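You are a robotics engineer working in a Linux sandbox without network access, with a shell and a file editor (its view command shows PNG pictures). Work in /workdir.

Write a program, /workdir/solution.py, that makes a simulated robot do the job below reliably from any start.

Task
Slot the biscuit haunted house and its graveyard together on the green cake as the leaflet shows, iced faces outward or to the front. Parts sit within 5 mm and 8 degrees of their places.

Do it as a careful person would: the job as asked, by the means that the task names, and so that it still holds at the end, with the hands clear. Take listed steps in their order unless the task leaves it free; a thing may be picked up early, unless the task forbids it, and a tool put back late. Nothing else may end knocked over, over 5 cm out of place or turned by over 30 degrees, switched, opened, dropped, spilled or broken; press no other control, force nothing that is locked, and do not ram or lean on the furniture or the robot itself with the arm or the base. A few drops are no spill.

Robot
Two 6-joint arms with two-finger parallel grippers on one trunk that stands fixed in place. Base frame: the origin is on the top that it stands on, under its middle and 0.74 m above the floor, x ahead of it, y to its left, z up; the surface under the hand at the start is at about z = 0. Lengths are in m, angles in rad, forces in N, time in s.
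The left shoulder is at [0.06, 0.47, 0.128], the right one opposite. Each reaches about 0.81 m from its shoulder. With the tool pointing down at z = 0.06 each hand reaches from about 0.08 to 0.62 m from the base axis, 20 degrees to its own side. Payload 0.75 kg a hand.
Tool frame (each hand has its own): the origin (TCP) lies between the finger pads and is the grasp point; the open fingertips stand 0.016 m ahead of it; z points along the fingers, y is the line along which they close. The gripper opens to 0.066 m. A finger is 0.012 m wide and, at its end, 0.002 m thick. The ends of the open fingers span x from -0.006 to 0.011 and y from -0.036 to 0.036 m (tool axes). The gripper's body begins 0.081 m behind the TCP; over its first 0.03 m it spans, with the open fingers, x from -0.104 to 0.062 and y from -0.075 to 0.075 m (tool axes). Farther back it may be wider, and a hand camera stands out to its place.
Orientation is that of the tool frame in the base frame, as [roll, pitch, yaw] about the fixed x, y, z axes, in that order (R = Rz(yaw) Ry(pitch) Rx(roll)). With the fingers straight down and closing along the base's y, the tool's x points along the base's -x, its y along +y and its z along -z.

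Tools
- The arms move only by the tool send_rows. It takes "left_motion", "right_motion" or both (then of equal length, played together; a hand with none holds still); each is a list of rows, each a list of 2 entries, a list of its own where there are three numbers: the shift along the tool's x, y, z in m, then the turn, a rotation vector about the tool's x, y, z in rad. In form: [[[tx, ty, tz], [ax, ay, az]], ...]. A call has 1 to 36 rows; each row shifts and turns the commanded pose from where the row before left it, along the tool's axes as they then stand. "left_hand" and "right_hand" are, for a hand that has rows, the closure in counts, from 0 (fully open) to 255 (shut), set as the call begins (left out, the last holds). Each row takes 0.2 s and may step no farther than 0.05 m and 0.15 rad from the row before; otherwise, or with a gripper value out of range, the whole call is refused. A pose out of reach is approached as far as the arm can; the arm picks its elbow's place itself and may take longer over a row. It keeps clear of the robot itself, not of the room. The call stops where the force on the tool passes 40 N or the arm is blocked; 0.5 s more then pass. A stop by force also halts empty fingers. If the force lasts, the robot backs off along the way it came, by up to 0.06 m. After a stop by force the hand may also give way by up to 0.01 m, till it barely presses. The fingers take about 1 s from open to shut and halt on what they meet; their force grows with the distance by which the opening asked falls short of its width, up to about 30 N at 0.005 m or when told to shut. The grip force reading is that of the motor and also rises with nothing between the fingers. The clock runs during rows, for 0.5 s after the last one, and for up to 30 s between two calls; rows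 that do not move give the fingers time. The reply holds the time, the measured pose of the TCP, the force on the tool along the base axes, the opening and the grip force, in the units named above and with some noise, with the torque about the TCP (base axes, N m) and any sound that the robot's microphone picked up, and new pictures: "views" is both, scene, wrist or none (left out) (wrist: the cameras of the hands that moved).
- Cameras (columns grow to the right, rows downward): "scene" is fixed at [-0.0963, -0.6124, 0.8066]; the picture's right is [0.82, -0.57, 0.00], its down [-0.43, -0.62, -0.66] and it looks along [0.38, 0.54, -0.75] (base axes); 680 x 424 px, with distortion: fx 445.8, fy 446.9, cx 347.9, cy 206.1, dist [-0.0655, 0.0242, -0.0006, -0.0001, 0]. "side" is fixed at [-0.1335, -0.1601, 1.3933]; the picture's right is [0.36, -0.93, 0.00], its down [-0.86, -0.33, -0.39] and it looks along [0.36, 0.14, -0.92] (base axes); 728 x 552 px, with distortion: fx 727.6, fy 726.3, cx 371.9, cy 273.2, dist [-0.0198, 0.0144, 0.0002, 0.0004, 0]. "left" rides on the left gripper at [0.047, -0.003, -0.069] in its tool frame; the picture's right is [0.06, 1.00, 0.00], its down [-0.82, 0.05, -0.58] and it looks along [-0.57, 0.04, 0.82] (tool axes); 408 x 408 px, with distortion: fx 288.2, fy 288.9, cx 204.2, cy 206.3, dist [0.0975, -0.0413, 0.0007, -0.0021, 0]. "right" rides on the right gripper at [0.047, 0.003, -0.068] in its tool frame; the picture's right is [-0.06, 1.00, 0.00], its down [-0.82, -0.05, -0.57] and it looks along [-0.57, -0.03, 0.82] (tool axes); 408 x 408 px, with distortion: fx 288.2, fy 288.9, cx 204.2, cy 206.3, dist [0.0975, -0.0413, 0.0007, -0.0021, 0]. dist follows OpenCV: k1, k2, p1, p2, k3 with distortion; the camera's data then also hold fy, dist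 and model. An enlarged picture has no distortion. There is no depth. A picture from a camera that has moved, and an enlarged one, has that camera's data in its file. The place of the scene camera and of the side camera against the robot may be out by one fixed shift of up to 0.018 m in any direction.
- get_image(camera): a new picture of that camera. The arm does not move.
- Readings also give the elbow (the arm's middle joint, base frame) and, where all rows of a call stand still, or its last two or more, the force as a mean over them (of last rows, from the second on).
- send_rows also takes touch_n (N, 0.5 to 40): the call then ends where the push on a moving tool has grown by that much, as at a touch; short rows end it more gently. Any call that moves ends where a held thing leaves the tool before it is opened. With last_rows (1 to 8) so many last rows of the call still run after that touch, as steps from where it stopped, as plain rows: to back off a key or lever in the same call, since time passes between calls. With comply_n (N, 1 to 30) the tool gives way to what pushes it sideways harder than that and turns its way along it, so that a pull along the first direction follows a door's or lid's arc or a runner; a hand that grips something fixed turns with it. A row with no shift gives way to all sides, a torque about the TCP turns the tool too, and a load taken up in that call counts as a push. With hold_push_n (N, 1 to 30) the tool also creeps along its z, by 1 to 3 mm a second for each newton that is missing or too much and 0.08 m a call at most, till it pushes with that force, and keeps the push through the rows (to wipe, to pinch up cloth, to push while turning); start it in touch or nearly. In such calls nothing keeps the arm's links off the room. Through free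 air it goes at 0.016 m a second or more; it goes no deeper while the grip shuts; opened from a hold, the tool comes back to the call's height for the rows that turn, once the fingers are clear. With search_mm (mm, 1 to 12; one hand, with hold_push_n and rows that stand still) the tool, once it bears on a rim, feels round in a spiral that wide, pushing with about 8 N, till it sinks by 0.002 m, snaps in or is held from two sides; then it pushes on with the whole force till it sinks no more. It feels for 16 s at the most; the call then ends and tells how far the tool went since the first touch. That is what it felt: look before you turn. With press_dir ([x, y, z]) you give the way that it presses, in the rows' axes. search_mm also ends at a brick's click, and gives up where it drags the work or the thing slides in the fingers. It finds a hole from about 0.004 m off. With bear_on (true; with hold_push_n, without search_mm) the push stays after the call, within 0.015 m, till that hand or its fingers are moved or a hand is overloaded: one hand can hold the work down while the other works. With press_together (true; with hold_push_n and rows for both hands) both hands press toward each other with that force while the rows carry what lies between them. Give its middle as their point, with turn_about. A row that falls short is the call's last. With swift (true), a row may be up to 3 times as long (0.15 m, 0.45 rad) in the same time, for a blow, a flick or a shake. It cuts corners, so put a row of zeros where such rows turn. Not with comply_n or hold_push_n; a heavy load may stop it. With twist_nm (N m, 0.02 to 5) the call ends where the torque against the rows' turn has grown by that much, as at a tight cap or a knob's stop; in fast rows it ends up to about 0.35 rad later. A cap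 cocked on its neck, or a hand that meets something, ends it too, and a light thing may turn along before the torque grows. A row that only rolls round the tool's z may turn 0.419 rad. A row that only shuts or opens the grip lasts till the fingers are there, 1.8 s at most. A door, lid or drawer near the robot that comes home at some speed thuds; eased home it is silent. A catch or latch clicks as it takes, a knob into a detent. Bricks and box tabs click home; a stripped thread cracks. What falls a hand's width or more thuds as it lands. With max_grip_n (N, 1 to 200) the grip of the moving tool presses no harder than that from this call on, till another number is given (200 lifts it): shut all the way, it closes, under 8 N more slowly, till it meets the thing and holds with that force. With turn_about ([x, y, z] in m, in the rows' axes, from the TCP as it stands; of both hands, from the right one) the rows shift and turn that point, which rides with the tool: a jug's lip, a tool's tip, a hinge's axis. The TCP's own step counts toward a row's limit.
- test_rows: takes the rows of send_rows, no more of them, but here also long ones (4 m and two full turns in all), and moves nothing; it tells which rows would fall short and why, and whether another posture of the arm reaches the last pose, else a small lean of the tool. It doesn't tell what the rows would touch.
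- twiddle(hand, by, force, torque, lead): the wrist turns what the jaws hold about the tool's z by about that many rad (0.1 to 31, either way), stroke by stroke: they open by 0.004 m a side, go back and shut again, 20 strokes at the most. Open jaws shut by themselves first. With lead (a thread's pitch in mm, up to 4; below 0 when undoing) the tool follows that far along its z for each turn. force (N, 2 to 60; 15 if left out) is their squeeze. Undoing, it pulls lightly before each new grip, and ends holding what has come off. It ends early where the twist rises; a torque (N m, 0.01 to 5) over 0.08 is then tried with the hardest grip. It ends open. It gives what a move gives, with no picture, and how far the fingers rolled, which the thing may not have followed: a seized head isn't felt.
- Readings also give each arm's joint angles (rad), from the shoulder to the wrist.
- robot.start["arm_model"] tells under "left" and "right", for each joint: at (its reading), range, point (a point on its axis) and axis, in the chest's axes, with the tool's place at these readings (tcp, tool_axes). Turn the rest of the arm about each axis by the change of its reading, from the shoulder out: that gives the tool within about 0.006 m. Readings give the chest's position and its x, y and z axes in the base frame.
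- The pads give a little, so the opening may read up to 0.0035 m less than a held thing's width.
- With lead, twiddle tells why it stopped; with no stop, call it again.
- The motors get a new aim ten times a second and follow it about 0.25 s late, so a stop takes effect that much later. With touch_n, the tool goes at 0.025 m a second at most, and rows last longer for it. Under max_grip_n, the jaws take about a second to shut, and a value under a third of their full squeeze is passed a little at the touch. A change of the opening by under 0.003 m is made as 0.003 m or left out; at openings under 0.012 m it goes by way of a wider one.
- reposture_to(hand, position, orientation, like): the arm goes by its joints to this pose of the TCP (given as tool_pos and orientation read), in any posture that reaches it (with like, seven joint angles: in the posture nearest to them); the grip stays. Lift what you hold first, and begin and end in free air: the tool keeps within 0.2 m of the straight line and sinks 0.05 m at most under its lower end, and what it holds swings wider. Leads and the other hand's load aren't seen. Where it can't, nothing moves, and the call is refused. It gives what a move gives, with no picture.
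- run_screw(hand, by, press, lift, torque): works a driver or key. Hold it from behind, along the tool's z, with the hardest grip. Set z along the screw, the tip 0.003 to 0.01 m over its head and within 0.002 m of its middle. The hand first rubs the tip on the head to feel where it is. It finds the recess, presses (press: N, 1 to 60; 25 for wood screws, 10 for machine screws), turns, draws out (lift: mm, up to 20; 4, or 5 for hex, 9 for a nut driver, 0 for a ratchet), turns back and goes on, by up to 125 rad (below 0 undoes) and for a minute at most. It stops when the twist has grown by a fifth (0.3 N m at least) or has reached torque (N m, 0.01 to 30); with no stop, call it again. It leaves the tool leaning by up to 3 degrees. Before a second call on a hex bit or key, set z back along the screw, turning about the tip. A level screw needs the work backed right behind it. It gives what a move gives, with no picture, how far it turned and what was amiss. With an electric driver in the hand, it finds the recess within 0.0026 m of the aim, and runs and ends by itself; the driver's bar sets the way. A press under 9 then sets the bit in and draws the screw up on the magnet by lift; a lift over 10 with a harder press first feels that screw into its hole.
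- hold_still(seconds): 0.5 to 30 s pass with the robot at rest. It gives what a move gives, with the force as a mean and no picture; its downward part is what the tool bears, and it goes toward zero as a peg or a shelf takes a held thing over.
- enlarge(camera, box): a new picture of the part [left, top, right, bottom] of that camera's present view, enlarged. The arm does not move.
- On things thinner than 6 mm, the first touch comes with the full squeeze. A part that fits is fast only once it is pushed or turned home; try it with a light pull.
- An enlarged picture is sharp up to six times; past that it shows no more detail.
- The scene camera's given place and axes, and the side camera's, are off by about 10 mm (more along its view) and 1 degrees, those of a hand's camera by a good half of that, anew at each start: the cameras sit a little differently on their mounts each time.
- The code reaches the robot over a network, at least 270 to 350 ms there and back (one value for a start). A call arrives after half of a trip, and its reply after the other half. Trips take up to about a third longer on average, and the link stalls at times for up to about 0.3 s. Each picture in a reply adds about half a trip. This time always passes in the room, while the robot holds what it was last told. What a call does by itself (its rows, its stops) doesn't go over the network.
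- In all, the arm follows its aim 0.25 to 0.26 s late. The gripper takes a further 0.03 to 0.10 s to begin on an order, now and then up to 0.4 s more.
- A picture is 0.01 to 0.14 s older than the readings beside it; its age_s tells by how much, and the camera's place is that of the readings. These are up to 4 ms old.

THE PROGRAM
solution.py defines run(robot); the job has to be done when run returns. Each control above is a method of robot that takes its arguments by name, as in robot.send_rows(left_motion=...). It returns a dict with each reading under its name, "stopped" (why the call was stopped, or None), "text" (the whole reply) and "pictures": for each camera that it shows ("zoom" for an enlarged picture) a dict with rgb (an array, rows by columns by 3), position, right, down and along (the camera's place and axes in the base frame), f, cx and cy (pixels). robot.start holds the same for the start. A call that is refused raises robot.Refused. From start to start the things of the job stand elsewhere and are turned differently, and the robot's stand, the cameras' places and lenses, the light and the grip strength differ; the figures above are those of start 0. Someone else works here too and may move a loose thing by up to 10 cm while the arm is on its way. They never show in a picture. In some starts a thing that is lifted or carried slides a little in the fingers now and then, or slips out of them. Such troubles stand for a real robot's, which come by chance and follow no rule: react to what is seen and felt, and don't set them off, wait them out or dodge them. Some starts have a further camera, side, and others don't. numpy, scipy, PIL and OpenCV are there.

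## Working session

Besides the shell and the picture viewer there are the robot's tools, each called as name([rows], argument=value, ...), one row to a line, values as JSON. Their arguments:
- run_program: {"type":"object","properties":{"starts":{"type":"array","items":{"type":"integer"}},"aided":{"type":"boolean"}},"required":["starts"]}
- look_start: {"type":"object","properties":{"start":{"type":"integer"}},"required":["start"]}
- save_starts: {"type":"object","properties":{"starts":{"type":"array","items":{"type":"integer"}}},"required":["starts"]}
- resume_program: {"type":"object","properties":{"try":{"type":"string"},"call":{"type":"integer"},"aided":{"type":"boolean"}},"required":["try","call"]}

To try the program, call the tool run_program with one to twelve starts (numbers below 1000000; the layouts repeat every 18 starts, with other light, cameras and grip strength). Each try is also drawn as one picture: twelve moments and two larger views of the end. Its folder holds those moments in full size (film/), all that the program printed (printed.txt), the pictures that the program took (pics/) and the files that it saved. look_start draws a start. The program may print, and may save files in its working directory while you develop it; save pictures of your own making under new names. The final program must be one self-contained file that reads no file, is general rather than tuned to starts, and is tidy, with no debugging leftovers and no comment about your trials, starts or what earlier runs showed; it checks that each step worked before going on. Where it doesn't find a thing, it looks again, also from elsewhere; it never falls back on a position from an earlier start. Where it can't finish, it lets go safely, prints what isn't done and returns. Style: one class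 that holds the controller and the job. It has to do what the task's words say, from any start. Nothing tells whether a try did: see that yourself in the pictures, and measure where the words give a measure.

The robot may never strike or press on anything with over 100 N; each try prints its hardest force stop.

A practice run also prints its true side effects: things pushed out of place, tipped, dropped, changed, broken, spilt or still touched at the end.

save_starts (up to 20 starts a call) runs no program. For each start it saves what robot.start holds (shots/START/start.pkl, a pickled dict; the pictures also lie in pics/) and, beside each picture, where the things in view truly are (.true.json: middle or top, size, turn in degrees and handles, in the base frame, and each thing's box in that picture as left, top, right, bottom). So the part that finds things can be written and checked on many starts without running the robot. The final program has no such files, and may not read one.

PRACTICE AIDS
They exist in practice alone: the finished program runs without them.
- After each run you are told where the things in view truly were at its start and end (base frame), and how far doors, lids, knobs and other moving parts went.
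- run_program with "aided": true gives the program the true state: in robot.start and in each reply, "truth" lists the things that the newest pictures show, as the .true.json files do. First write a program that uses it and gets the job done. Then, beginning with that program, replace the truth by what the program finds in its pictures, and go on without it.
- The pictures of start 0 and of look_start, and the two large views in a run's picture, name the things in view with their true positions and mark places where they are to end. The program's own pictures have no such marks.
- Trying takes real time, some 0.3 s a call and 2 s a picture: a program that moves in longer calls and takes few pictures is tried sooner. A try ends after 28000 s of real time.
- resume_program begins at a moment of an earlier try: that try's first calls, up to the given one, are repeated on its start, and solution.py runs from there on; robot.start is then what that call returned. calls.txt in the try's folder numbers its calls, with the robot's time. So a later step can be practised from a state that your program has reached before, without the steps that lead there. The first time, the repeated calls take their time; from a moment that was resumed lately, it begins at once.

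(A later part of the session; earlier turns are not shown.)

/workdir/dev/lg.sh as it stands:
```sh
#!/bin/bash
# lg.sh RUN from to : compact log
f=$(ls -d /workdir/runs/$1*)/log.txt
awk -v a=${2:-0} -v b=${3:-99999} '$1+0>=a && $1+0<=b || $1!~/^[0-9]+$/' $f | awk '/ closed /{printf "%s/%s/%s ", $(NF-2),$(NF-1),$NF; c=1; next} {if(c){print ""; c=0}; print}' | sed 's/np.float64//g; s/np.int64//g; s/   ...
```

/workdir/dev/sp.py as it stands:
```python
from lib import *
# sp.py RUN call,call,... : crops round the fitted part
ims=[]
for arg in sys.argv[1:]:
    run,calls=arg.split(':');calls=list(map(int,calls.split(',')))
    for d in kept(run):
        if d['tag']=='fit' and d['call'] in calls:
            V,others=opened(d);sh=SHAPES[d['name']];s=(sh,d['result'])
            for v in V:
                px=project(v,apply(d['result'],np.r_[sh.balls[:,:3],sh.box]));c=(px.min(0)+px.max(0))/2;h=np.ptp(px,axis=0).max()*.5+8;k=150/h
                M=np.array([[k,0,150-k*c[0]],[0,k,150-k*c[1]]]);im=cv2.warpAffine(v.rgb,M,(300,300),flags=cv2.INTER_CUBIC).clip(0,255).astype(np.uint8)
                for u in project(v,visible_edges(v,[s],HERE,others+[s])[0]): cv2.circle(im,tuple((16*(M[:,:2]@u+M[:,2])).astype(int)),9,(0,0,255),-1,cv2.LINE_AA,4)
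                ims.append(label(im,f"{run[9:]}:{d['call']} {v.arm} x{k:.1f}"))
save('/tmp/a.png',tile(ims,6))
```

run_program(starts=[8,39,52,43,50,53])

```text
start 8: the program ran to its end; ended at 588 s after 162 calls; force stops 0; side effects: none; picture: runs/042_start8/film.png
truly, at the start (base frame, m): gingerbread house front middle [0.442, 0.475, 0.078], turned -93.0 degrees; gingerbread side wall middle [0.295, 0.544, 0.047], turned -93.0 degrees; gingerbread side wall middle [0.289, 0.42, 0.047], turned -93.0 degrees; split tree biscuit middle [0.37, 0.538, 0.057], turned -93.0 degrees; pointed tree biscuit middle [0.364, 0.418, 0.055], turned -93.0 degrees; ghost biscuit middle [0.218, 0.393, 0.041], turned -93.0 degrees; gravestone biscuit middle [0.227, 0.581, 0.035], turned -93.0 degrees; gravestone biscuit middle [0.224, 0.519, 0.035], turned -93.0 degrees; gravestone biscuit middle [0.221, 0.457, 0.035], turned -93.0 degrees; plain gingerbread gable middle [0.382, -0.164, 0.078], turned -76.0 degrees; bat biscuit middle [0.222, -0.205, 0.041], turned -76.0 degrees; roof biscuit middle [0.275, -0.192, 0.053], turned -76.0 degrees; roof biscuit middle [0.329, -0.178, 0.053], turned -76.0 degrees; sugar pumpkin middle [0.241, -0.376, 0.018], turned 147.0 degrees; fence biscuit middle [0.148, -0.137, 0.032], turned -76.0 degrees; fence biscuit middle [0.171, -0.227, 0.032], turned -76.0 degrees
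truly, at the end (base frame, m): gingerbread house front middle [0.442, 0.475, 0.078], turned -93.0 degrees; gingerbread side wall middle [0.295, 0.544, 0.047], turned -93.0 degrees; gingerbread side wall middle [0.289, 0.42, 0.047], turned -93.0 degrees; split tree biscuit middle [0.37, 0.538, 0.057], turned -93.0 degrees; pointed tree biscuit middle [0.364, 0.418, 0.055], turned -93.0 degrees; ghost biscuit middle [0.218, 0.393, 0.041], turned -93.0 degrees; gravestone biscuit middle [0.227, 0.581, 0.035], turned -93.0 degrees; gravestone biscuit middle [0.224, 0.519, 0.035], turned -93.0 degrees; gravestone biscuit middle [0.221, 0.457, 0.035], turned -93.0 degrees; plain gingerbread gable middle [0.382, -0.164, 0.078], turned -76.0 degrees; bat biscuit middle [0.222, -0.205, 0.041], turned -76.0 degrees; roof biscuit middle [0.275, -0.192, 0.053], turned -76.0 degrees; roof biscuit middle [0.329, -0.178, 0.053], turned -76.0 degrees; sugar pumpkin middle [0.286, 0.145, 0.029], turned -130.0 degrees; fence biscuit middle [0.148, -0.137, 0.032], turned -76.0 degrees; fence biscuit middle [0.171, -0.227, 0.032], turned -76.0 degrees
calls 162 pics 51 robot s 481 all s 498 cpu 18

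start 39: the program ran to its end; ended at 542 s after 141 calls; force stops 0; side effects: none; picture: runs/042_start39/film.png
truly, at the start (base frame, m): gingerbread house front middle [0.394, 0.354, 0.078], turned -104.0 degrees; gingerbread side wall middle [0.264, 0.452, 0.047], turned -104.0 degrees; gingerbread side wall middle [0.233, 0.331, 0.047], turned -104.0 degrees; split tree biscuit middle [0.336, 0.431, 0.057], turned -104.0 degrees; pointed tree biscuit middle [0.307, 0.315, 0.055], turned -104.0 degrees; ghost biscuit middle [0.158, 0.32, 0.041], turned -104.0 degrees; gravestone biscuit middle [0.205, 0.502, 0.035], turned -104.0 degrees; gravestone biscuit middle [0.189, 0.442, 0.035], turned -104.0 degrees; gravestone biscuit middle [0.174, 0.382, 0.035], turned -104.0 degrees; plain gingerbread gable middle [0.472, -0.3, 0.078], turned -87.0 degrees; bat biscuit middle [0.307, -0.308, 0.041], turned -87.0 degrees; roof biscuit middle [0.362, -0.305, 0.053], turned -87.0 degrees; roof biscuit middle [0.417, -0.303, 0.053], turned -87.0 degrees; sugar pumpkin middle [0.015, -0.194, 0.023], turned -13.0 degrees; fence biscuit middle [0.248, -0.226, 0.032], turned -87.0 degrees; fence biscuit middle [0.253, -0.319, 0.032], turned -87.0 degrees
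truly, at the end (base frame, m): gingerbread house front middle [0.394, 0.354, 0.078], turned -104.0 degrees; gingerbread side wall middle [0.264, 0.452, 0.047], turned -104.0 degrees; gingerbread side wall middle [0.233, 0.331, 0.047], turned -104.0 degrees; split tree biscuit middle [0.336, 0.431, 0.057], turned -104.0 degrees; pointed tree biscuit middle [0.307, 0.315, 0.055], turned -104.0 degrees; ghost biscuit middle [0.158, 0.32, 0.041], turned -104.0 degrees; gravestone biscuit middle [0.205, 0.502, 0.035], turned -104.0 degrees; gravestone biscuit middle [0.189, 0.442, 0.035], turned -104.0 degrees; gravestone biscuit middle [0.174, 0.382, 0.035], turned -104.0 degrees; plain gingerbread gable middle [0.472, -0.3, 0.078], turned -87.0 degrees; bat biscuit middle [0.307, -0.308, 0.041], turned -87.0 degrees; roof biscuit middle [0.362, -0.305, 0.053], turned -87.0 degrees; roof biscuit middle [0.417, -0.303, 0.053], turned -87.0 degrees; sugar pumpkin middle [0.286, 0.044, 0.029], turned -71.0 degrees; fence biscuit middle [0.248, -0.226, 0.032], turned -87.0 degrees; fence biscuit middle [0.253, -0.319, 0.032], turned -87.0 degrees
calls 141 pics 48 robot s 405 all s 417 cpu 13

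start 52: the program ran to its end; ended at 2697 s after 753 calls; force stops 0; side effects: none; picture: runs/042_start52/film.png
truly, at the start (base frame, m): gingerbread house front middle [0.433, 0.496, 0.078], turned -92.0 degrees; gingerbread side wall middle [0.286, 0.565, 0.047], turned -92.0 degrees; gingerbread side wall middle [0.281, 0.441, 0.047], turned -92.0 degrees; split tree biscuit middle [0.361, 0.56, 0.057], turned -92.0 degrees; pointed tree biscuit middle [0.356, 0.44, 0.055], turned -92.0 degrees; ghost biscuit middle [0.209, 0.414, 0.041], turned -92.0 degrees; gravestone biscuit middle [0.218, 0.602, 0.035], turned -92.0 degrees; gravestone biscuit middle [0.215, 0.54, 0.035], turned -92.0 degrees; gravestone biscuit middle [0.212, 0.478, 0.035], turned -92.0 degrees; plain gingerbread gable middle [0.431, -0.166, 0.078], turned -93.0 degrees; bat biscuit middle [0.266, -0.159, 0.041], turned -93.0 degrees; roof biscuit middle [0.321, -0.161, 0.053], turned -93.0 degrees; roof biscuit middle [0.376, -0.164, 0.053], turned -93.0 degrees; sugar pumpkin middle [0.319, -0.308, 0.012], turned 38.0 degrees; fence biscuit middle [0.215, -0.071, 0.032], turned -93.0 degrees; fence biscuit middle [0.211, -0.164, 0.032], turned -93.0 degrees
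truly, at the end (base frame, m): gingerbread house front middle [0.433, 0.496, 0.078], turned -92.0 degrees; gingerbread side wall middle [0.286, 0.565, 0.047], turned -92.0 degrees; gingerbread side wall middle [0.281, 0.441, 0.047], turned -92.0 degrees; split tree biscuit middle [0.361, 0.56, 0.057], turned -92.0 degrees; pointed tree biscuit middle [0.356, 0.44, 0.055], turned -92.0 degrees; ghost biscuit middle [0.209, 0.414, 0.041], turned -92.0 degrees; gravestone biscuit middle [0.218, 0.602, 0.035], turned -92.0 degrees; gravestone biscuit middle [0.215, 0.54, 0.035], turned -92.0 degrees; gravestone biscuit middle [0.212, 0.478, 0.035], turned -92.0 degrees; plain gingerbread gable middle [0.431, -0.166, 0.078], turned -93.0 degrees; bat biscuit middle [0.266, -0.159, 0.041], turned -93.0 degrees; roof biscuit middle [0.321, -0.161, 0.053], turned -93.0 degrees; roof biscuit middle [0.376, -0.164, 0.053], turned -93.0 degrees; sugar pumpkin middle [0.027, 0.023, 0.012], turned -71.0 degrees; fence biscuit middle [0.215, -0.071, 0.032], turned -93.0 degrees; fence biscuit middle [0.211, -0.164, 0.032], turned -93.0 degrees
pumpkin: it has slipped out of the fingers
pumpkin: the right camera cannot get a view
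pumpkin: the left camera cannot get a view
pumpkin: the right camera cannot get a view
pumpkin: the left camera cannot get a view
pumpkin: it is nowhere to be seen
FAILED pumpkin
calls 753 pics 315 robot s 1941 all s 1992 cpu 55

start 43: the program ran to its end; ended at 562 s after 151 calls; force stops 0; side effects: none; picture: runs/042_start43/film.png
truly, at the start (base frame, m): gingerbread house front middle [0.427, 0.371, 0.078], turned -84.0 degrees; gingerbread side wall middle [0.272, 0.417, 0.047], turned -84.0 degrees; gingerbread side wall middle [0.284, 0.294, 0.047], turned -84.0 degrees; split tree biscuit middle [0.346, 0.423, 0.057], turned -84.0 degrees; pointed tree biscuit middle [0.358, 0.303, 0.055], turned -84.0 degrees; ghost biscuit middle [0.217, 0.257, 0.041], turned -84.0 degrees; gravestone biscuit middle [0.198, 0.444, 0.035], turned -84.0 degrees; gravestone biscuit middle [0.205, 0.382, 0.035], turned -84.0 degrees; gravestone biscuit middle [0.211, 0.321, 0.035], turned -84.0 degrees; plain gingerbread gable middle [0.516, -0.356, 0.078], turned -91.0 degrees; bat biscuit middle [0.351, -0.353, 0.041], turned -91.0 degrees; roof biscuit middle [0.406, -0.354, 0.053], turned -91.0 degrees; roof biscuit middle [0.461, -0.355, 0.053], turned -91.0 degrees; sugar pumpkin middle [0.052, -0.099, 0.023], turned 41.0 degrees; fence biscuit middle [0.297, -0.267, 0.032], turned -91.0 degrees; fence biscuit middle [0.295, -0.36, 0.032], turned -91.0 degrees
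truly, at the end (base frame, m): gingerbread house front middle [0.427, 0.371, 0.078], turned -84.0 degrees; gingerbread side wall middle [0.272, 0.417, 0.047], turned -84.0 degrees; gingerbread side wall middle [0.284, 0.294, 0.047], turned -84.0 degrees; split tree biscuit middle [0.346, 0.423, 0.057], turned -84.0 degrees; pointed tree biscuit middle [0.358, 0.303, 0.055], turned -84.0 degrees; ghost biscuit middle [0.217, 0.257, 0.041], turned -84.0 degrees; gravestone biscuit middle [0.198, 0.444, 0.035], turned -84.0 degrees; gravestone biscuit middle [0.205, 0.382, 0.035], turned -84.0 degrees; gravestone biscuit middle [0.211, 0.321, 0.035], turned -84.0 degrees; plain gingerbread gable middle [0.516, -0.356, 0.078], turned -91.0 degrees; bat biscuit middle [0.351, -0.353, 0.041], turned -91.0 degrees; roof biscuit middle [0.406, -0.354, 0.053], turned -91.0 degrees; roof biscuit middle [0.461, -0.355, 0.053], turned -91.0 degrees; sugar pumpkin middle [0.286, -0.005, 0.029], turned 122.0 degrees; fence biscuit middle [0.297, -0.267, 0.032], turned -91.0 degrees; fence biscuit middle [0.295, -0.36, 0.032], turned -91.0 degrees
calls 151 pics 48 robot s 448 all s 465 cpu 17

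start 50: the program ran to its end; ended at 533 s after 142 calls; force stops 0; side effects: none; picture: runs/042_start50/film.png
truly, at the start (base frame, m): gingerbread house front middle [0.424, 0.461, 0.078], turned -89.0 degrees; gingerbread side wall middle [0.273, 0.521, 0.047], turned -89.0 degrees; gingerbread side wall middle [0.275, 0.397, 0.047], turned -89.0 degrees; split tree biscuit middle [0.348, 0.52, 0.057], turned -89.0 degrees; pointed tree biscuit middle [0.35, 0.4, 0.055], turned -89.0 degrees; ghost biscuit middle [0.205, 0.366, 0.041], turned -89.0 degrees; gravestone biscuit middle [0.202, 0.554, 0.035], turned -89.0 degrees; gravestone biscuit middle [0.203, 0.492, 0.035], turned -89.0 degrees; gravestone biscuit middle [0.204, 0.43, 0.035], turned -89.0 degrees; plain gingerbread gable middle [0.388, -0.229, 0.078], turned -91.0 degrees; bat biscuit middle [0.223, -0.226, 0.041], turned -91.0 degrees; roof biscuit middle [0.278, -0.227, 0.053], turned -91.0 degrees; roof biscuit middle [0.333, -0.228, 0.053], turned -91.0 degrees; sugar pumpkin middle [0.553, -0.242, 0.023], turned -162.0 degrees; fence biscuit middle [0.17, -0.139, 0.032], turned -91.0 degrees; fence biscuit middle [0.168, -0.232, 0.032], turned -91.0 degrees
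truly, at the end (base frame, m): gingerbread house front middle [0.424, 0.461, 0.078], turned -89.0 degrees; gingerbread side wall middle [0.273, 0.521, 0.047], turned -89.0 degrees; gingerbread side wall middle [0.275, 0.397, 0.047], turned -89.0 degrees; split tree biscuit middle [0.348, 0.52, 0.057], turned -89.0 degrees; pointed tree biscuit middle [0.35, 0.4, 0.055], turned -89.0 degrees; ghost biscuit middle [0.205, 0.366, 0.041], turned -89.0 degrees; gravestone biscuit middle [0.202, 0.554, 0.035], turned -89.0 degrees; gravestone biscuit middle [0.203, 0.492, 0.035], turned -89.0 degrees; gravestone biscuit middle [0.204, 0.43, 0.035], turned -89.0 degrees; plain gingerbread gable middle [0.388, -0.229, 0.078], turned -91.0 degrees; bat biscuit middle [0.223, -0.226, 0.041], turned -91.0 degrees; roof biscuit middle [0.278, -0.227, 0.053], turned -91.0 degrees; roof biscuit middle [0.333, -0.228, 0.053], turned -91.0 degrees; sugar pumpkin middle [0.236, 0.096, 0.029], turned 178.0 degrees; fence biscuit middle [0.17, -0.139, 0.032], turned -91.0 degrees; fence biscuit middle [0.168, -0.232, 0.032], turned -91.0 degrees
calls 142 pics 48 robot s 425 all s 438 cpu 13

start 53: the program ran to its end; ended at 500 s after 137 calls; force stops 0; side effects: none; picture: runs/042_start53/film.png
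truly, at the start (base frame, m): gingerbread house front middle [0.47, 0.365, 0.078], turned -87.0 degrees; gingerbread side wall middle [0.317, 0.42, 0.047], turned -87.0 degrees; gingerbread side wall middle [0.323, 0.296, 0.047], turned -87.0 degrees; split tree biscuit middle [0.392, 0.421, 0.057], turned -87.0 degrees; pointed tree biscuit middle [0.398, 0.302, 0.055], turned -87.0 degrees; ghost biscuit middle [0.255, 0.263, 0.041], turned -87.0 degrees; gravestone biscuit middle [0.245, 0.45, 0.035], turned -87.0 degrees; gravestone biscuit middle [0.248, 0.388, 0.035], turned -87.0 degrees; gravestone biscuit middle [0.251, 0.326, 0.035], turned -87.0 degrees; plain gingerbread gable middle [0.437, -0.376, 0.078], turned -95.0 degrees; bat biscuit middle [0.272, -0.361, 0.041], turned -95.0 degrees; roof biscuit middle [0.327, -0.366, 0.053], turned -95.0 degrees; roof biscuit middle [0.382, -0.371, 0.053], turned -95.0 degrees; sugar pumpkin middle [0.133, -0.326, 0.023], turned 157.0 degrees; fence biscuit middle [0.225, -0.271, 0.032], turned -95.0 degrees; fence biscuit middle [0.217, -0.364, 0.032], turned -95.0 degrees
truly, at the end (base frame, m): gingerbread house front middle [0.47, 0.365, 0.078], turned -87.0 degrees; gingerbread side wall middle [0.317, 0.42, 0.047], turned -87.0 degrees; gingerbread side wall middle [0.323, 0.296, 0.047], turned -87.0 degrees; split tree biscuit middle [0.392, 0.421, 0.057], turned -87.0 degrees; pointed tree biscuit middle [0.398, 0.302, 0.055], turned -87.0 degrees; ghost biscuit middle [0.255, 0.263, 0.041], turned -87.0 degrees; gravestone biscuit middle [0.245, 0.45, 0.035], turned -87.0 degrees; gravestone biscuit middle [0.248, 0.388, 0.035], turned -87.0 degrees; gravestone biscuit middle [0.251, 0.326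, 0.035], turned -87.0 degrees; plain gingerbread gable middle [0.437, -0.376, 0.078], turned -95.0 degrees; bat biscuit middle [0.272, -0.361, 0.041], turned -95.0 degrees; roof biscuit middle [0.327, -0.366, 0.053], turned -95.0 degrees; roof biscuit middle [0.382, -0.371, 0.053], turned -95.0 degrees; sugar pumpkin middle [0.236, -0.005, 0.029], turned 159.0 degrees; fence biscuit middle [0.225, -0.271, 0.032], turned -95.0 degrees; fence biscuit middle [0.217, -0.364, 0.032], turned -95.0 degrees
calls 137 pics 48 robot s 383 all s 398 cpu 16
```

```bash
cd /workdir/dev; ./lg.sh 042_start52 | grep -v "true up\| cake " | sed -n '/=====/,$p' | head -60 | cut -c1-200; for s in 8 39 43 50 53; do ./lg.sh 042_start$s | grep "PLACED\|closed\|grip\|found\|/" | cut -c1-120; done
```

```text
110 ===== pumpkin
110 plan pumpkin 12.355 right handover [ 1.63 26.83 -0.03] [ 0.81 -0.58 -0.01]
111 travel right [[333, -307, 177], [317, -318, 62]]
113 fit pumpkin [(0.76), (0.76)] 67 [-1.11 1.09 0.88 -0.52 -0.01 0.24]
113 settled right 0 [ -0.34 -0.34 0.29 -12.05 6.03 -2.78]
114 settled right 0 [ 0.89 0.44 0.92 -2.73 2.15 0.08]
0/26.7/2.8 
119 travel right [[335, -304, 142], [348, -72, 178], [226, 55, 114]]
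121 vantage left 1.347 0.152 29 -120
121 vantage left 2.298 0.15 52 152
121 travel left [[278, 78, 177]]
123 travel left [[282, 114, 163]]
126 fit pumpkin [(0.6), (0.63)] 128 [-0.39 -1.31 0.19 -3.55 -1.07 -0.09]
126 grip 3.8 [-0.87 -4.49 0.42]
127 travel left [[262, 104, 143]]
129 settled left 0 [ 1.35 -0.59 -0.61 5.77 1.43 -4.55]
132 settled left 2 [-0.12 -0.68 -0.14 4.06 -3.71 -6.27]
0/30.4/3.0 
136 TEXT ['heard: thud', 'stopped in row 1 (left hand): the held thing left the tool; the commanded pose is now the measured one']
136 stop right stopped in row 1 (left hand): the held thing left the tool; [(21.8, 0.0), (43.9, 0.1)]
136 TROUBLE pumpkin it has slipped out of the fingers
139 likely [[ 203.44 -122.53 25. ]
 [ 563.49 643.97 25. ]]
139 vantage right 1.525 0.262 84 141
140 travel right [[210, -158, 206]]
143 vantage right 2.193 0.179 64 -34
143 vantage right 2.441 0.179 62 151
143 travel right [[328, -268, 123]]
146 travel right [[258, -264, 118]]
149 spot [ 299.96 -264.21 25. ] [ 359.33 -200.03 -138.86] 7.622 0
149 vantage right 4.69 0.184 57 73
149 vantage right 4.864 0.17 63 -68
149 travel right [[256, -97, 105]]
153 travel right [[270, -161, 123]]
155 spot [ 295.77 -127.35 25. ] [ 349.16 -146.23 -55.35] 42.375 0
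155 vantage left 2.788 0.251 43 79
156 travel left [[383, 229, 128], [515, 445, 178], [538, 538, 155]]
158 vantage left 1.314 0.254 63 179
158 travel left [[487, 395, 177], [323, 104, 178]]
160 vantage right 1.289 0.26 70 119
160 travel right [[193, -154, 188]]
162 vantage right 3.455 0.179 67 13
162 vantage right 3.736 0.194 47 146
162 travel right [[321, -231, 166], [378, -268, 123]]
165 travel right [[304, -251, 126]]
167 spot [ 318.34 -244.52 25. ] [ 340.66 -147.85 -141.01] 33.455 656
167 vantage right 3.661 0.172 64 55
167 vantage right 3.943 0.177 57 -86
167 travel right [[222, -202, 136], [207, -155, 110]]
170 travel right [[235, -230, 116]]
173 spot [ 234.66 -200.94 25. ] [ 239.78 -142.84 13.35] 3.367 0
173 vantage right 2.463 0.262 80 174
173 travel right [[327, -118, 205]]
175 vantage right 3.671 0.193 61 68
175 vantage right 4.52 0.23 67 -63
175 travel right [[376, -179, 173]]
177 travel right [[392, -248, 135]]
179 spot [ 394.79 -209.53 25. ] [ 375.62 -220.9 85.94] 34.246 0
179 vantage right 1.989 0.18 62 145
179 vantage right 2.281 0.192 52 16
0/26.3/4.2 
127 grip 4.2 [ 0.28 -3.67 -3.14]
0/30.1/3.2 
146 grip 3.5 [ 0.2 -3.89 79.33]
149 grip 3.9 [ 0.22 -5.95 79.07]
151 grip 3.7 [ 0.29 -5.62 79.22]
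154 grip 3.9 [ 0.22 -4.93 79.16]
154 found [ 0.17 10.21 0.94 -21.06 5.49 19.71]
157 grip 4.0 [ 0.14 -2.59 79.39]
157 found [ 0.07 0.09 1.62 -50.83 -1.22 14.48]
160 PLACED pumpkin 0.729 [ 0.78 0.78 0.13 1.63 -0.02 -0.05]
0/26.6/3.4 
125 grip 3.4 [-0.06 -1.67 65.49]
128 grip 3.3 [-0.03 -0.29 65.6 ]
133 grip 2.9 [-0.1 -0.11 65.61]
133 found [-0.51 12.77 0.42 -6.15 -0.85 -1.9 ]
135 grip 3.9 [-0.25 0.78 65.66]
135 found [ -0.22 0.23 0.7 -16.11 2.52 -5.36]
138 PLACED pumpkin 0.685 [-0.03 0.31 0.23 0.97 0.03 0.83]
0/27.6/2.0 
131 grip 3.0 [-0.14 1.33 54.32]
134 grip 2.2 [-0.08 -0.31 54.44]
144 grip 2.6 [-0.1 -0.76 54.53]
144 found [-0.79 10.69 2.28 -4.12 -0.53 -4.18]
146 grip 2.7 [-0.13 -0.17 54.52]
146 found [ -0.21 1.17 0.12 -11.8 -0.85 -17.62]
149 PLACED pumpkin 0.715 [ 0.47 0.65 -0.1 -1.08 0. -0.45]
0/25.9/5.4 
125 grip 4.7 [ 0.7 3.25 -26.87]
128 grip 4.8 [ 0.13 1.27 -27.51]
133 grip 4.4 [ 0.02 1.23 -27.45]
133 found [ -0.65 11.56 0.22 -1.05 -5.49 -23.58]
136 grip 5.0 [ -0.53 -0.14 -27.45]
136 found [ -1.3 0.89 0.98 20.13 -4.88 -27.03]
139 PLACED pumpkin 0.706 [-1.8 0.94 0.09 0.37 0.01 1.63]
0/27.4/2.4 
122 grip 2.7 [ 0.33 -1.48 -63.56]
126 grip 3.0 [ 0.25 -2.16 -63.6 ]
129 grip 3.5 [ 0.23 -2.55 -63.51]
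129 found [ -0.11 12.94 0.16 -13.86 -3.96 -17.25]
131 grip 2.9 [ 0.42 -3.47 -63.29]
131 found [ -0.08 0.23 1.69 -16.71 -1.84 -2.28]
134 PLACED pumpkin 0.745 [-0.21 0.74 -0.1 -0.65 0.01 0.75]
```

```bash
cd /workdir/dev; python sp.py 042_start52:113,126 042_start8:127,146,149,154 042_start50:125; grep -n "" ../runs/042_start52/calls.txt | sed -n '113,138p' | cut -c1-220
```

```text
113:113 441.0 s get_image
114:114 443.8 s send_rows
115:115 445.1 s send_rows
116:116 446.6 s send_rows
117:117 448.7 s send_rows
118:118 451.6 s send_rows
119:119 453.9 s send_rows
120:120 462.1 s send_rows
121:121 466.4 s send_rows
122:122 473.6 s send_rows
123:123 473.9 s enlarge
124:124 482.2 s send_rows
125:125 485.9 s send_rows
126:126 486.3 s enlarge
127:127 488.3 s send_rows
128:128 496.4 s send_rows
129:129 501.7 s send_rows
130:130 504.4 s send_rows
131:131 506.1 s send_rows
132:132 507.8 s send_rows
133:133 509.1 s send_rows
134:134 510.6 s send_rows
135:135 512.7 s send_rows
136:136 514.4 s send_rows
137:137 516.9 s send_rows
138:138 517.3 s get_image
```

View /tmp/a.png

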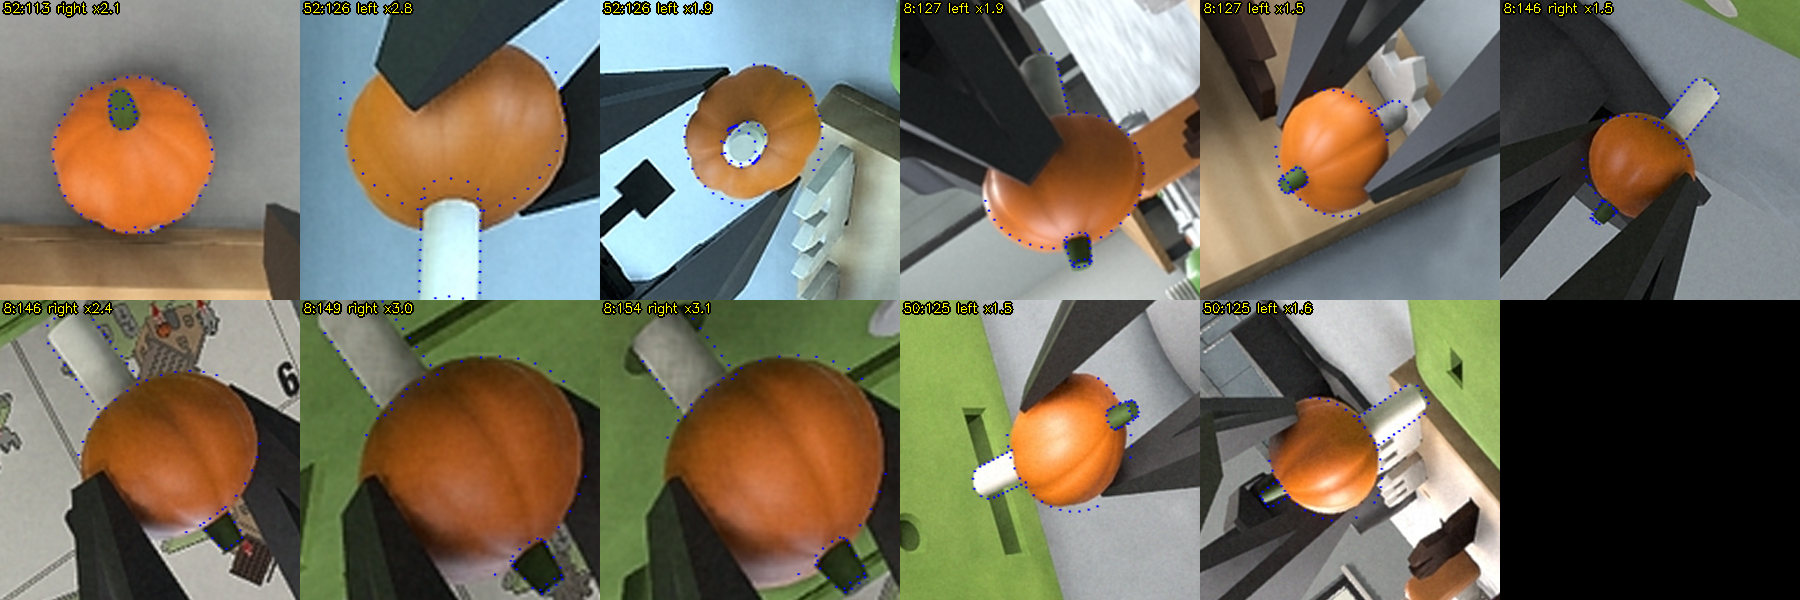

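```bash
cd /workdir; cat > solution.py <<'E'
import cv2, numpy as np
Z=[[0,0,0],[0,0,0]]
def run(robot):
    def show(r,t): print(t,[round(r[k]*(1e3 if 'gap' in k else 1),1) for k in('left_finger_gap','left_grasp_force','right_finger_gap','right_grasp_force')],r['stopped'] or '')
    show(robot.start,'start')
    show(robot.send_rows(left_motion=[Z],left_hand=116),'36')
    show(robot.send_rows(left_motion=[Z],left_hand=255,max_grip_n=4),'shut')
    for k in range(3): show(robot.send_rows(left_motion=[Z]*3),'wait')
    robot.get_image(camera='left'); robot.get_image(camera='right')
    show(robot.send_rows(left_motion=[Z]*3,max_grip_n=6),'6N')
    for k in range(2): show(robot.send_rows(left_motion=[Z]*3),'wait')
    show(robot.send_rows(right_motion=[Z]*3,max_grip_n=1),'giver 1N')
    for k in range(2): show(robot.send_rows(left_motion=[Z]*3),'wait')
    show(robot.send_rows(right_motion=[Z]*3,right_hand=125,max_grip_n=4),'giver open')
    for k in range(2): show(robot.send_rows(left_motion=[Z]*3),'wait')
    robot.get_image(camera='left'); robot.get_image(camera='right')
E
```

```text
(no output)
```

resume_program(try="042_start52", call=132)

```text
start 52: the program ran to its end; ended at 532 s after 18 calls; force stops 0; side effects: hh pumpkin is still touched; picture: runs/043_start52/film.png
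truly, at the start (base frame, m): gingerbread house front middle [0.433, 0.496, 0.078], turned -92.0 degrees; gingerbread side wall middle [0.286, 0.565, 0.047], turned -92.0 degrees; gingerbread side wall middle [0.281, 0.441, 0.047], turned -92.0 degrees; split tree biscuit middle [0.361, 0.56, 0.057], turned -92.0 degrees; pointed tree biscuit middle [0.356, 0.44, 0.055], turned -92.0 degrees; ghost biscuit middle [0.209, 0.414, 0.041], turned -92.0 degrees; gravestone biscuit middle [0.218, 0.602, 0.035], turned -92.0 degrees; gravestone biscuit middle [0.215, 0.54, 0.035], turned -92.0 degrees; gravestone biscuit middle [0.212, 0.478, 0.035], turned -92.0 degrees; plain gingerbread gable middle [0.431, -0.166, 0.078], turned -93.0 degrees; bat biscuit middle [0.266, -0.159, 0.041], turned -93.0 degrees; roof biscuit middle [0.321, -0.161, 0.053], turned -93.0 degrees; roof biscuit middle [0.376, -0.164, 0.053], turned -93.0 degrees; sugar pumpkin middle [0.319, -0.308, 0.012], turned 38.0 degrees; fence biscuit middle [0.215, -0.071, 0.032], turned -93.0 degrees; fence biscuit middle [0.211, -0.164, 0.032], turned -93.0 degrees
truly, at the end (base frame, m): gingerbread house front middle [0.433, 0.496, 0.078], turned -92.0 degrees; gingerbread side wall middle [0.286, 0.565, 0.047], turned -92.0 degrees; gingerbread side wall middle [0.281, 0.441, 0.047], turned -92.0 degrees; split tree biscuit middle [0.361, 0.56, 0.057], turned -92.0 degrees; pointed tree biscuit middle [0.356, 0.44, 0.055], turned -92.0 degrees; ghost biscuit middle [0.209, 0.414, 0.041], turned -92.0 degrees; gravestone biscuit middle [0.218, 0.602, 0.035], turned -92.0 degrees; gravestone biscuit middle [0.215, 0.54, 0.035], turned -92.0 degrees; gravestone biscuit middle [0.212, 0.478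, 0.035], turned -92.0 degrees; plain gingerbread gable middle [0.431, -0.166, 0.078], turned -93.0 degrees; bat biscuit middle [0.266, -0.159, 0.041], turned -93.0 degrees; roof biscuit middle [0.321, -0.161, 0.053], turned -93.0 degrees; roof biscuit middle [0.376, -0.164, 0.053], turned -93.0 degrees; sugar pumpkin middle [0.242, 0.069, 0.111], turned -94.0 degrees; fence biscuit middle [0.215, -0.071, 0.032], turned -93.0 degrees; fence biscuit middle [0.211, -0.164, 0.032], turned -93.0 degrees
start [43.9, 0.0, 26.7, 4.0] 
36 [36.0, 0.1, 26.7, 3.5] 
shut [30.4, 3.1, 26.7, 3.6] 
wait [30.4, 2.6, 26.7, 3.2] 
wait [30.4, 2.7, 26.7, 2.9] 
wait [30.4, 3.3, 26.7, 3.8] 
6N [28.4, 3.9, 28.1, 3.6] 
wait [28.4, 3.7, 28.1, 3.1] 
wait [28.4, 3.6, 28.1, 3.4] 
giver 1N [26.7, 3.7, 29.7, 3.7] 
wait [26.1, 4.2, 30.7, 2.7] 
wait [26.1, 4.2, 30.7, 2.7] 
giver open [26.1, 4.3, 33.7, 0.2] 
wait [26.1, 4.1, 33.7, 0.0] 
wait [26.1, 4.0, 33.7, 0.2]
```

```bash
cd /workdir; cat > solution.py <<'E'
import cv2, numpy as np
Z=[[0,0,0],[0,0,0]]
def run(robot):
    def show(r,t): print(t,[round(r[k]*(1e3 if 'gap' in k else 1),1) for k in('left_finger_gap','left_grasp_force','right_finger_gap','right_grasp_force')],r['stopped'] or '')
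    show(robot.send_rows(left_motion=[Z],left_hand=116),'36')
    show(robot.send_rows(left_motion=[Z],left_hand=255,max_grip_n=4),'shut')
    show(robot.send_rows(left_motion=[Z]*6),'wait')
    show(robot.send_rows(right_motion=[Z]*3,max_grip_n=1),'giver 1N')
    for k in range(3): show(robot.send_rows(left_motion=[Z]*3),'wait')
    show(robot.send_rows(left_motion=[Z]*3,max_grip_n=5),'5N')
    for k in range(2): show(robot.send_rows(left_motion=[Z]*3),'wait')
    show(robot.send_rows(right_motion=[Z],right_hand=85,max_grip_n=200),'giver open')
    for k in range(2): show(robot.send_rows(left_motion=[Z]*3),'wait')
E
```

```text
(no output)
```

resume_program(try="042_start52", call=132)

```text
start 52: the program ran to its end; ended at 529 s after 13 calls; force stops 0; side effects: hh pumpkin is still touched; picture: runs/044_start52/film.png
truly, at the start (base frame, m): gingerbread house front middle [0.433, 0.496, 0.078], turned -92.0 degrees; gingerbread side wall middle [0.286, 0.565, 0.047], turned -92.0 degrees; gingerbread side wall middle [0.281, 0.441, 0.047], turned -92.0 degrees; split tree biscuit middle [0.361, 0.56, 0.057], turned -92.0 degrees; pointed tree biscuit middle [0.356, 0.44, 0.055], turned -92.0 degrees; ghost biscuit middle [0.209, 0.414, 0.041], turned -92.0 degrees; gravestone biscuit middle [0.218, 0.602, 0.035], turned -92.0 degrees; gravestone biscuit middle [0.215, 0.54, 0.035], turned -92.0 degrees; gravestone biscuit middle [0.212, 0.478, 0.035], turned -92.0 degrees; plain gingerbread gable middle [0.431, -0.166, 0.078], turned -93.0 degrees; bat biscuit middle [0.266, -0.159, 0.041], turned -93.0 degrees; roof biscuit middle [0.321, -0.161, 0.053], turned -93.0 degrees; roof biscuit middle [0.376, -0.164, 0.053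], turned -93.0 degrees; sugar pumpkin middle [0.319, -0.308, 0.012], turned 38.0 degrees; fence biscuit middle [0.215, -0.071, 0.032], turned -93.0 degrees; fence biscuit middle [0.211, -0.164, 0.032], turned -93.0 degrees
truly, at the end (base frame, m): gingerbread house front middle [0.433, 0.496, 0.078], turned -92.0 degrees; gingerbread side wall middle [0.286, 0.565, 0.047], turned -92.0 degrees; gingerbread side wall middle [0.281, 0.441, 0.047], turned -92.0 degrees; split tree biscuit middle [0.361, 0.56, 0.057], turned -92.0 degrees; pointed tree biscuit middle [0.356, 0.44, 0.055], turned -92.0 degrees; ghost biscuit middle [0.209, 0.414, 0.041], turned -92.0 degrees; gravestone biscuit middle [0.218, 0.602, 0.035], turned -92.0 degrees; gravestone biscuit middle [0.215, 0.54, 0.035], turned -92.0 degrees; gravestone biscuit middle [0.212, 0.478, 0.035], turned -92.0 degrees; plain gingerbread gable middle [0.431, -0.166, 0.078], turned -93.0 degrees; bat biscuit middle [0.266, -0.159, 0.041], turned -93.0 degrees; roof biscuit middle [0.321, -0.161, 0.053], turned -93.0 degrees; roof biscuit middle [0.376, -0.164, 0.053], turned -93.0 degrees; sugar pumpkin middle [0.242, 0.069, 0.111], turned -94.0 degrees; fence biscuit middle [0.215, -0.071, 0.032], turned -93.0 degrees; fence biscuit middle [0.211, -0.164, 0.032], turned -93.0 degrees
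36 [36.0, 0.1, 26.7, 3.5] 
shut [30.4, 3.1, 26.7, 3.6] 
wait [30.4, 2.6, 26.7, 3.2] 
giver 1N [30.4, 2.6, 27.1, 2.7] 
wait [30.4, 3.1, 27.1, 3.2] 
wait [30.4, 2.5, 27.1, 3.3] 
wait [30.4, 2.6, 27.1, 3.5] 
5N [28.4, 3.7, 28.7, 3.2] 
wait [28.4, 3.3, 28.7, 2.9] 
wait [28.4, 3.0, 28.7, 3.0] 
giver open [27.1, 2.5, 43.6, 0.0] 
wait [27.1, 2.8, 43.6, 0.1] 
wait [27.1, 2.5, 43.6, 0.1]
```

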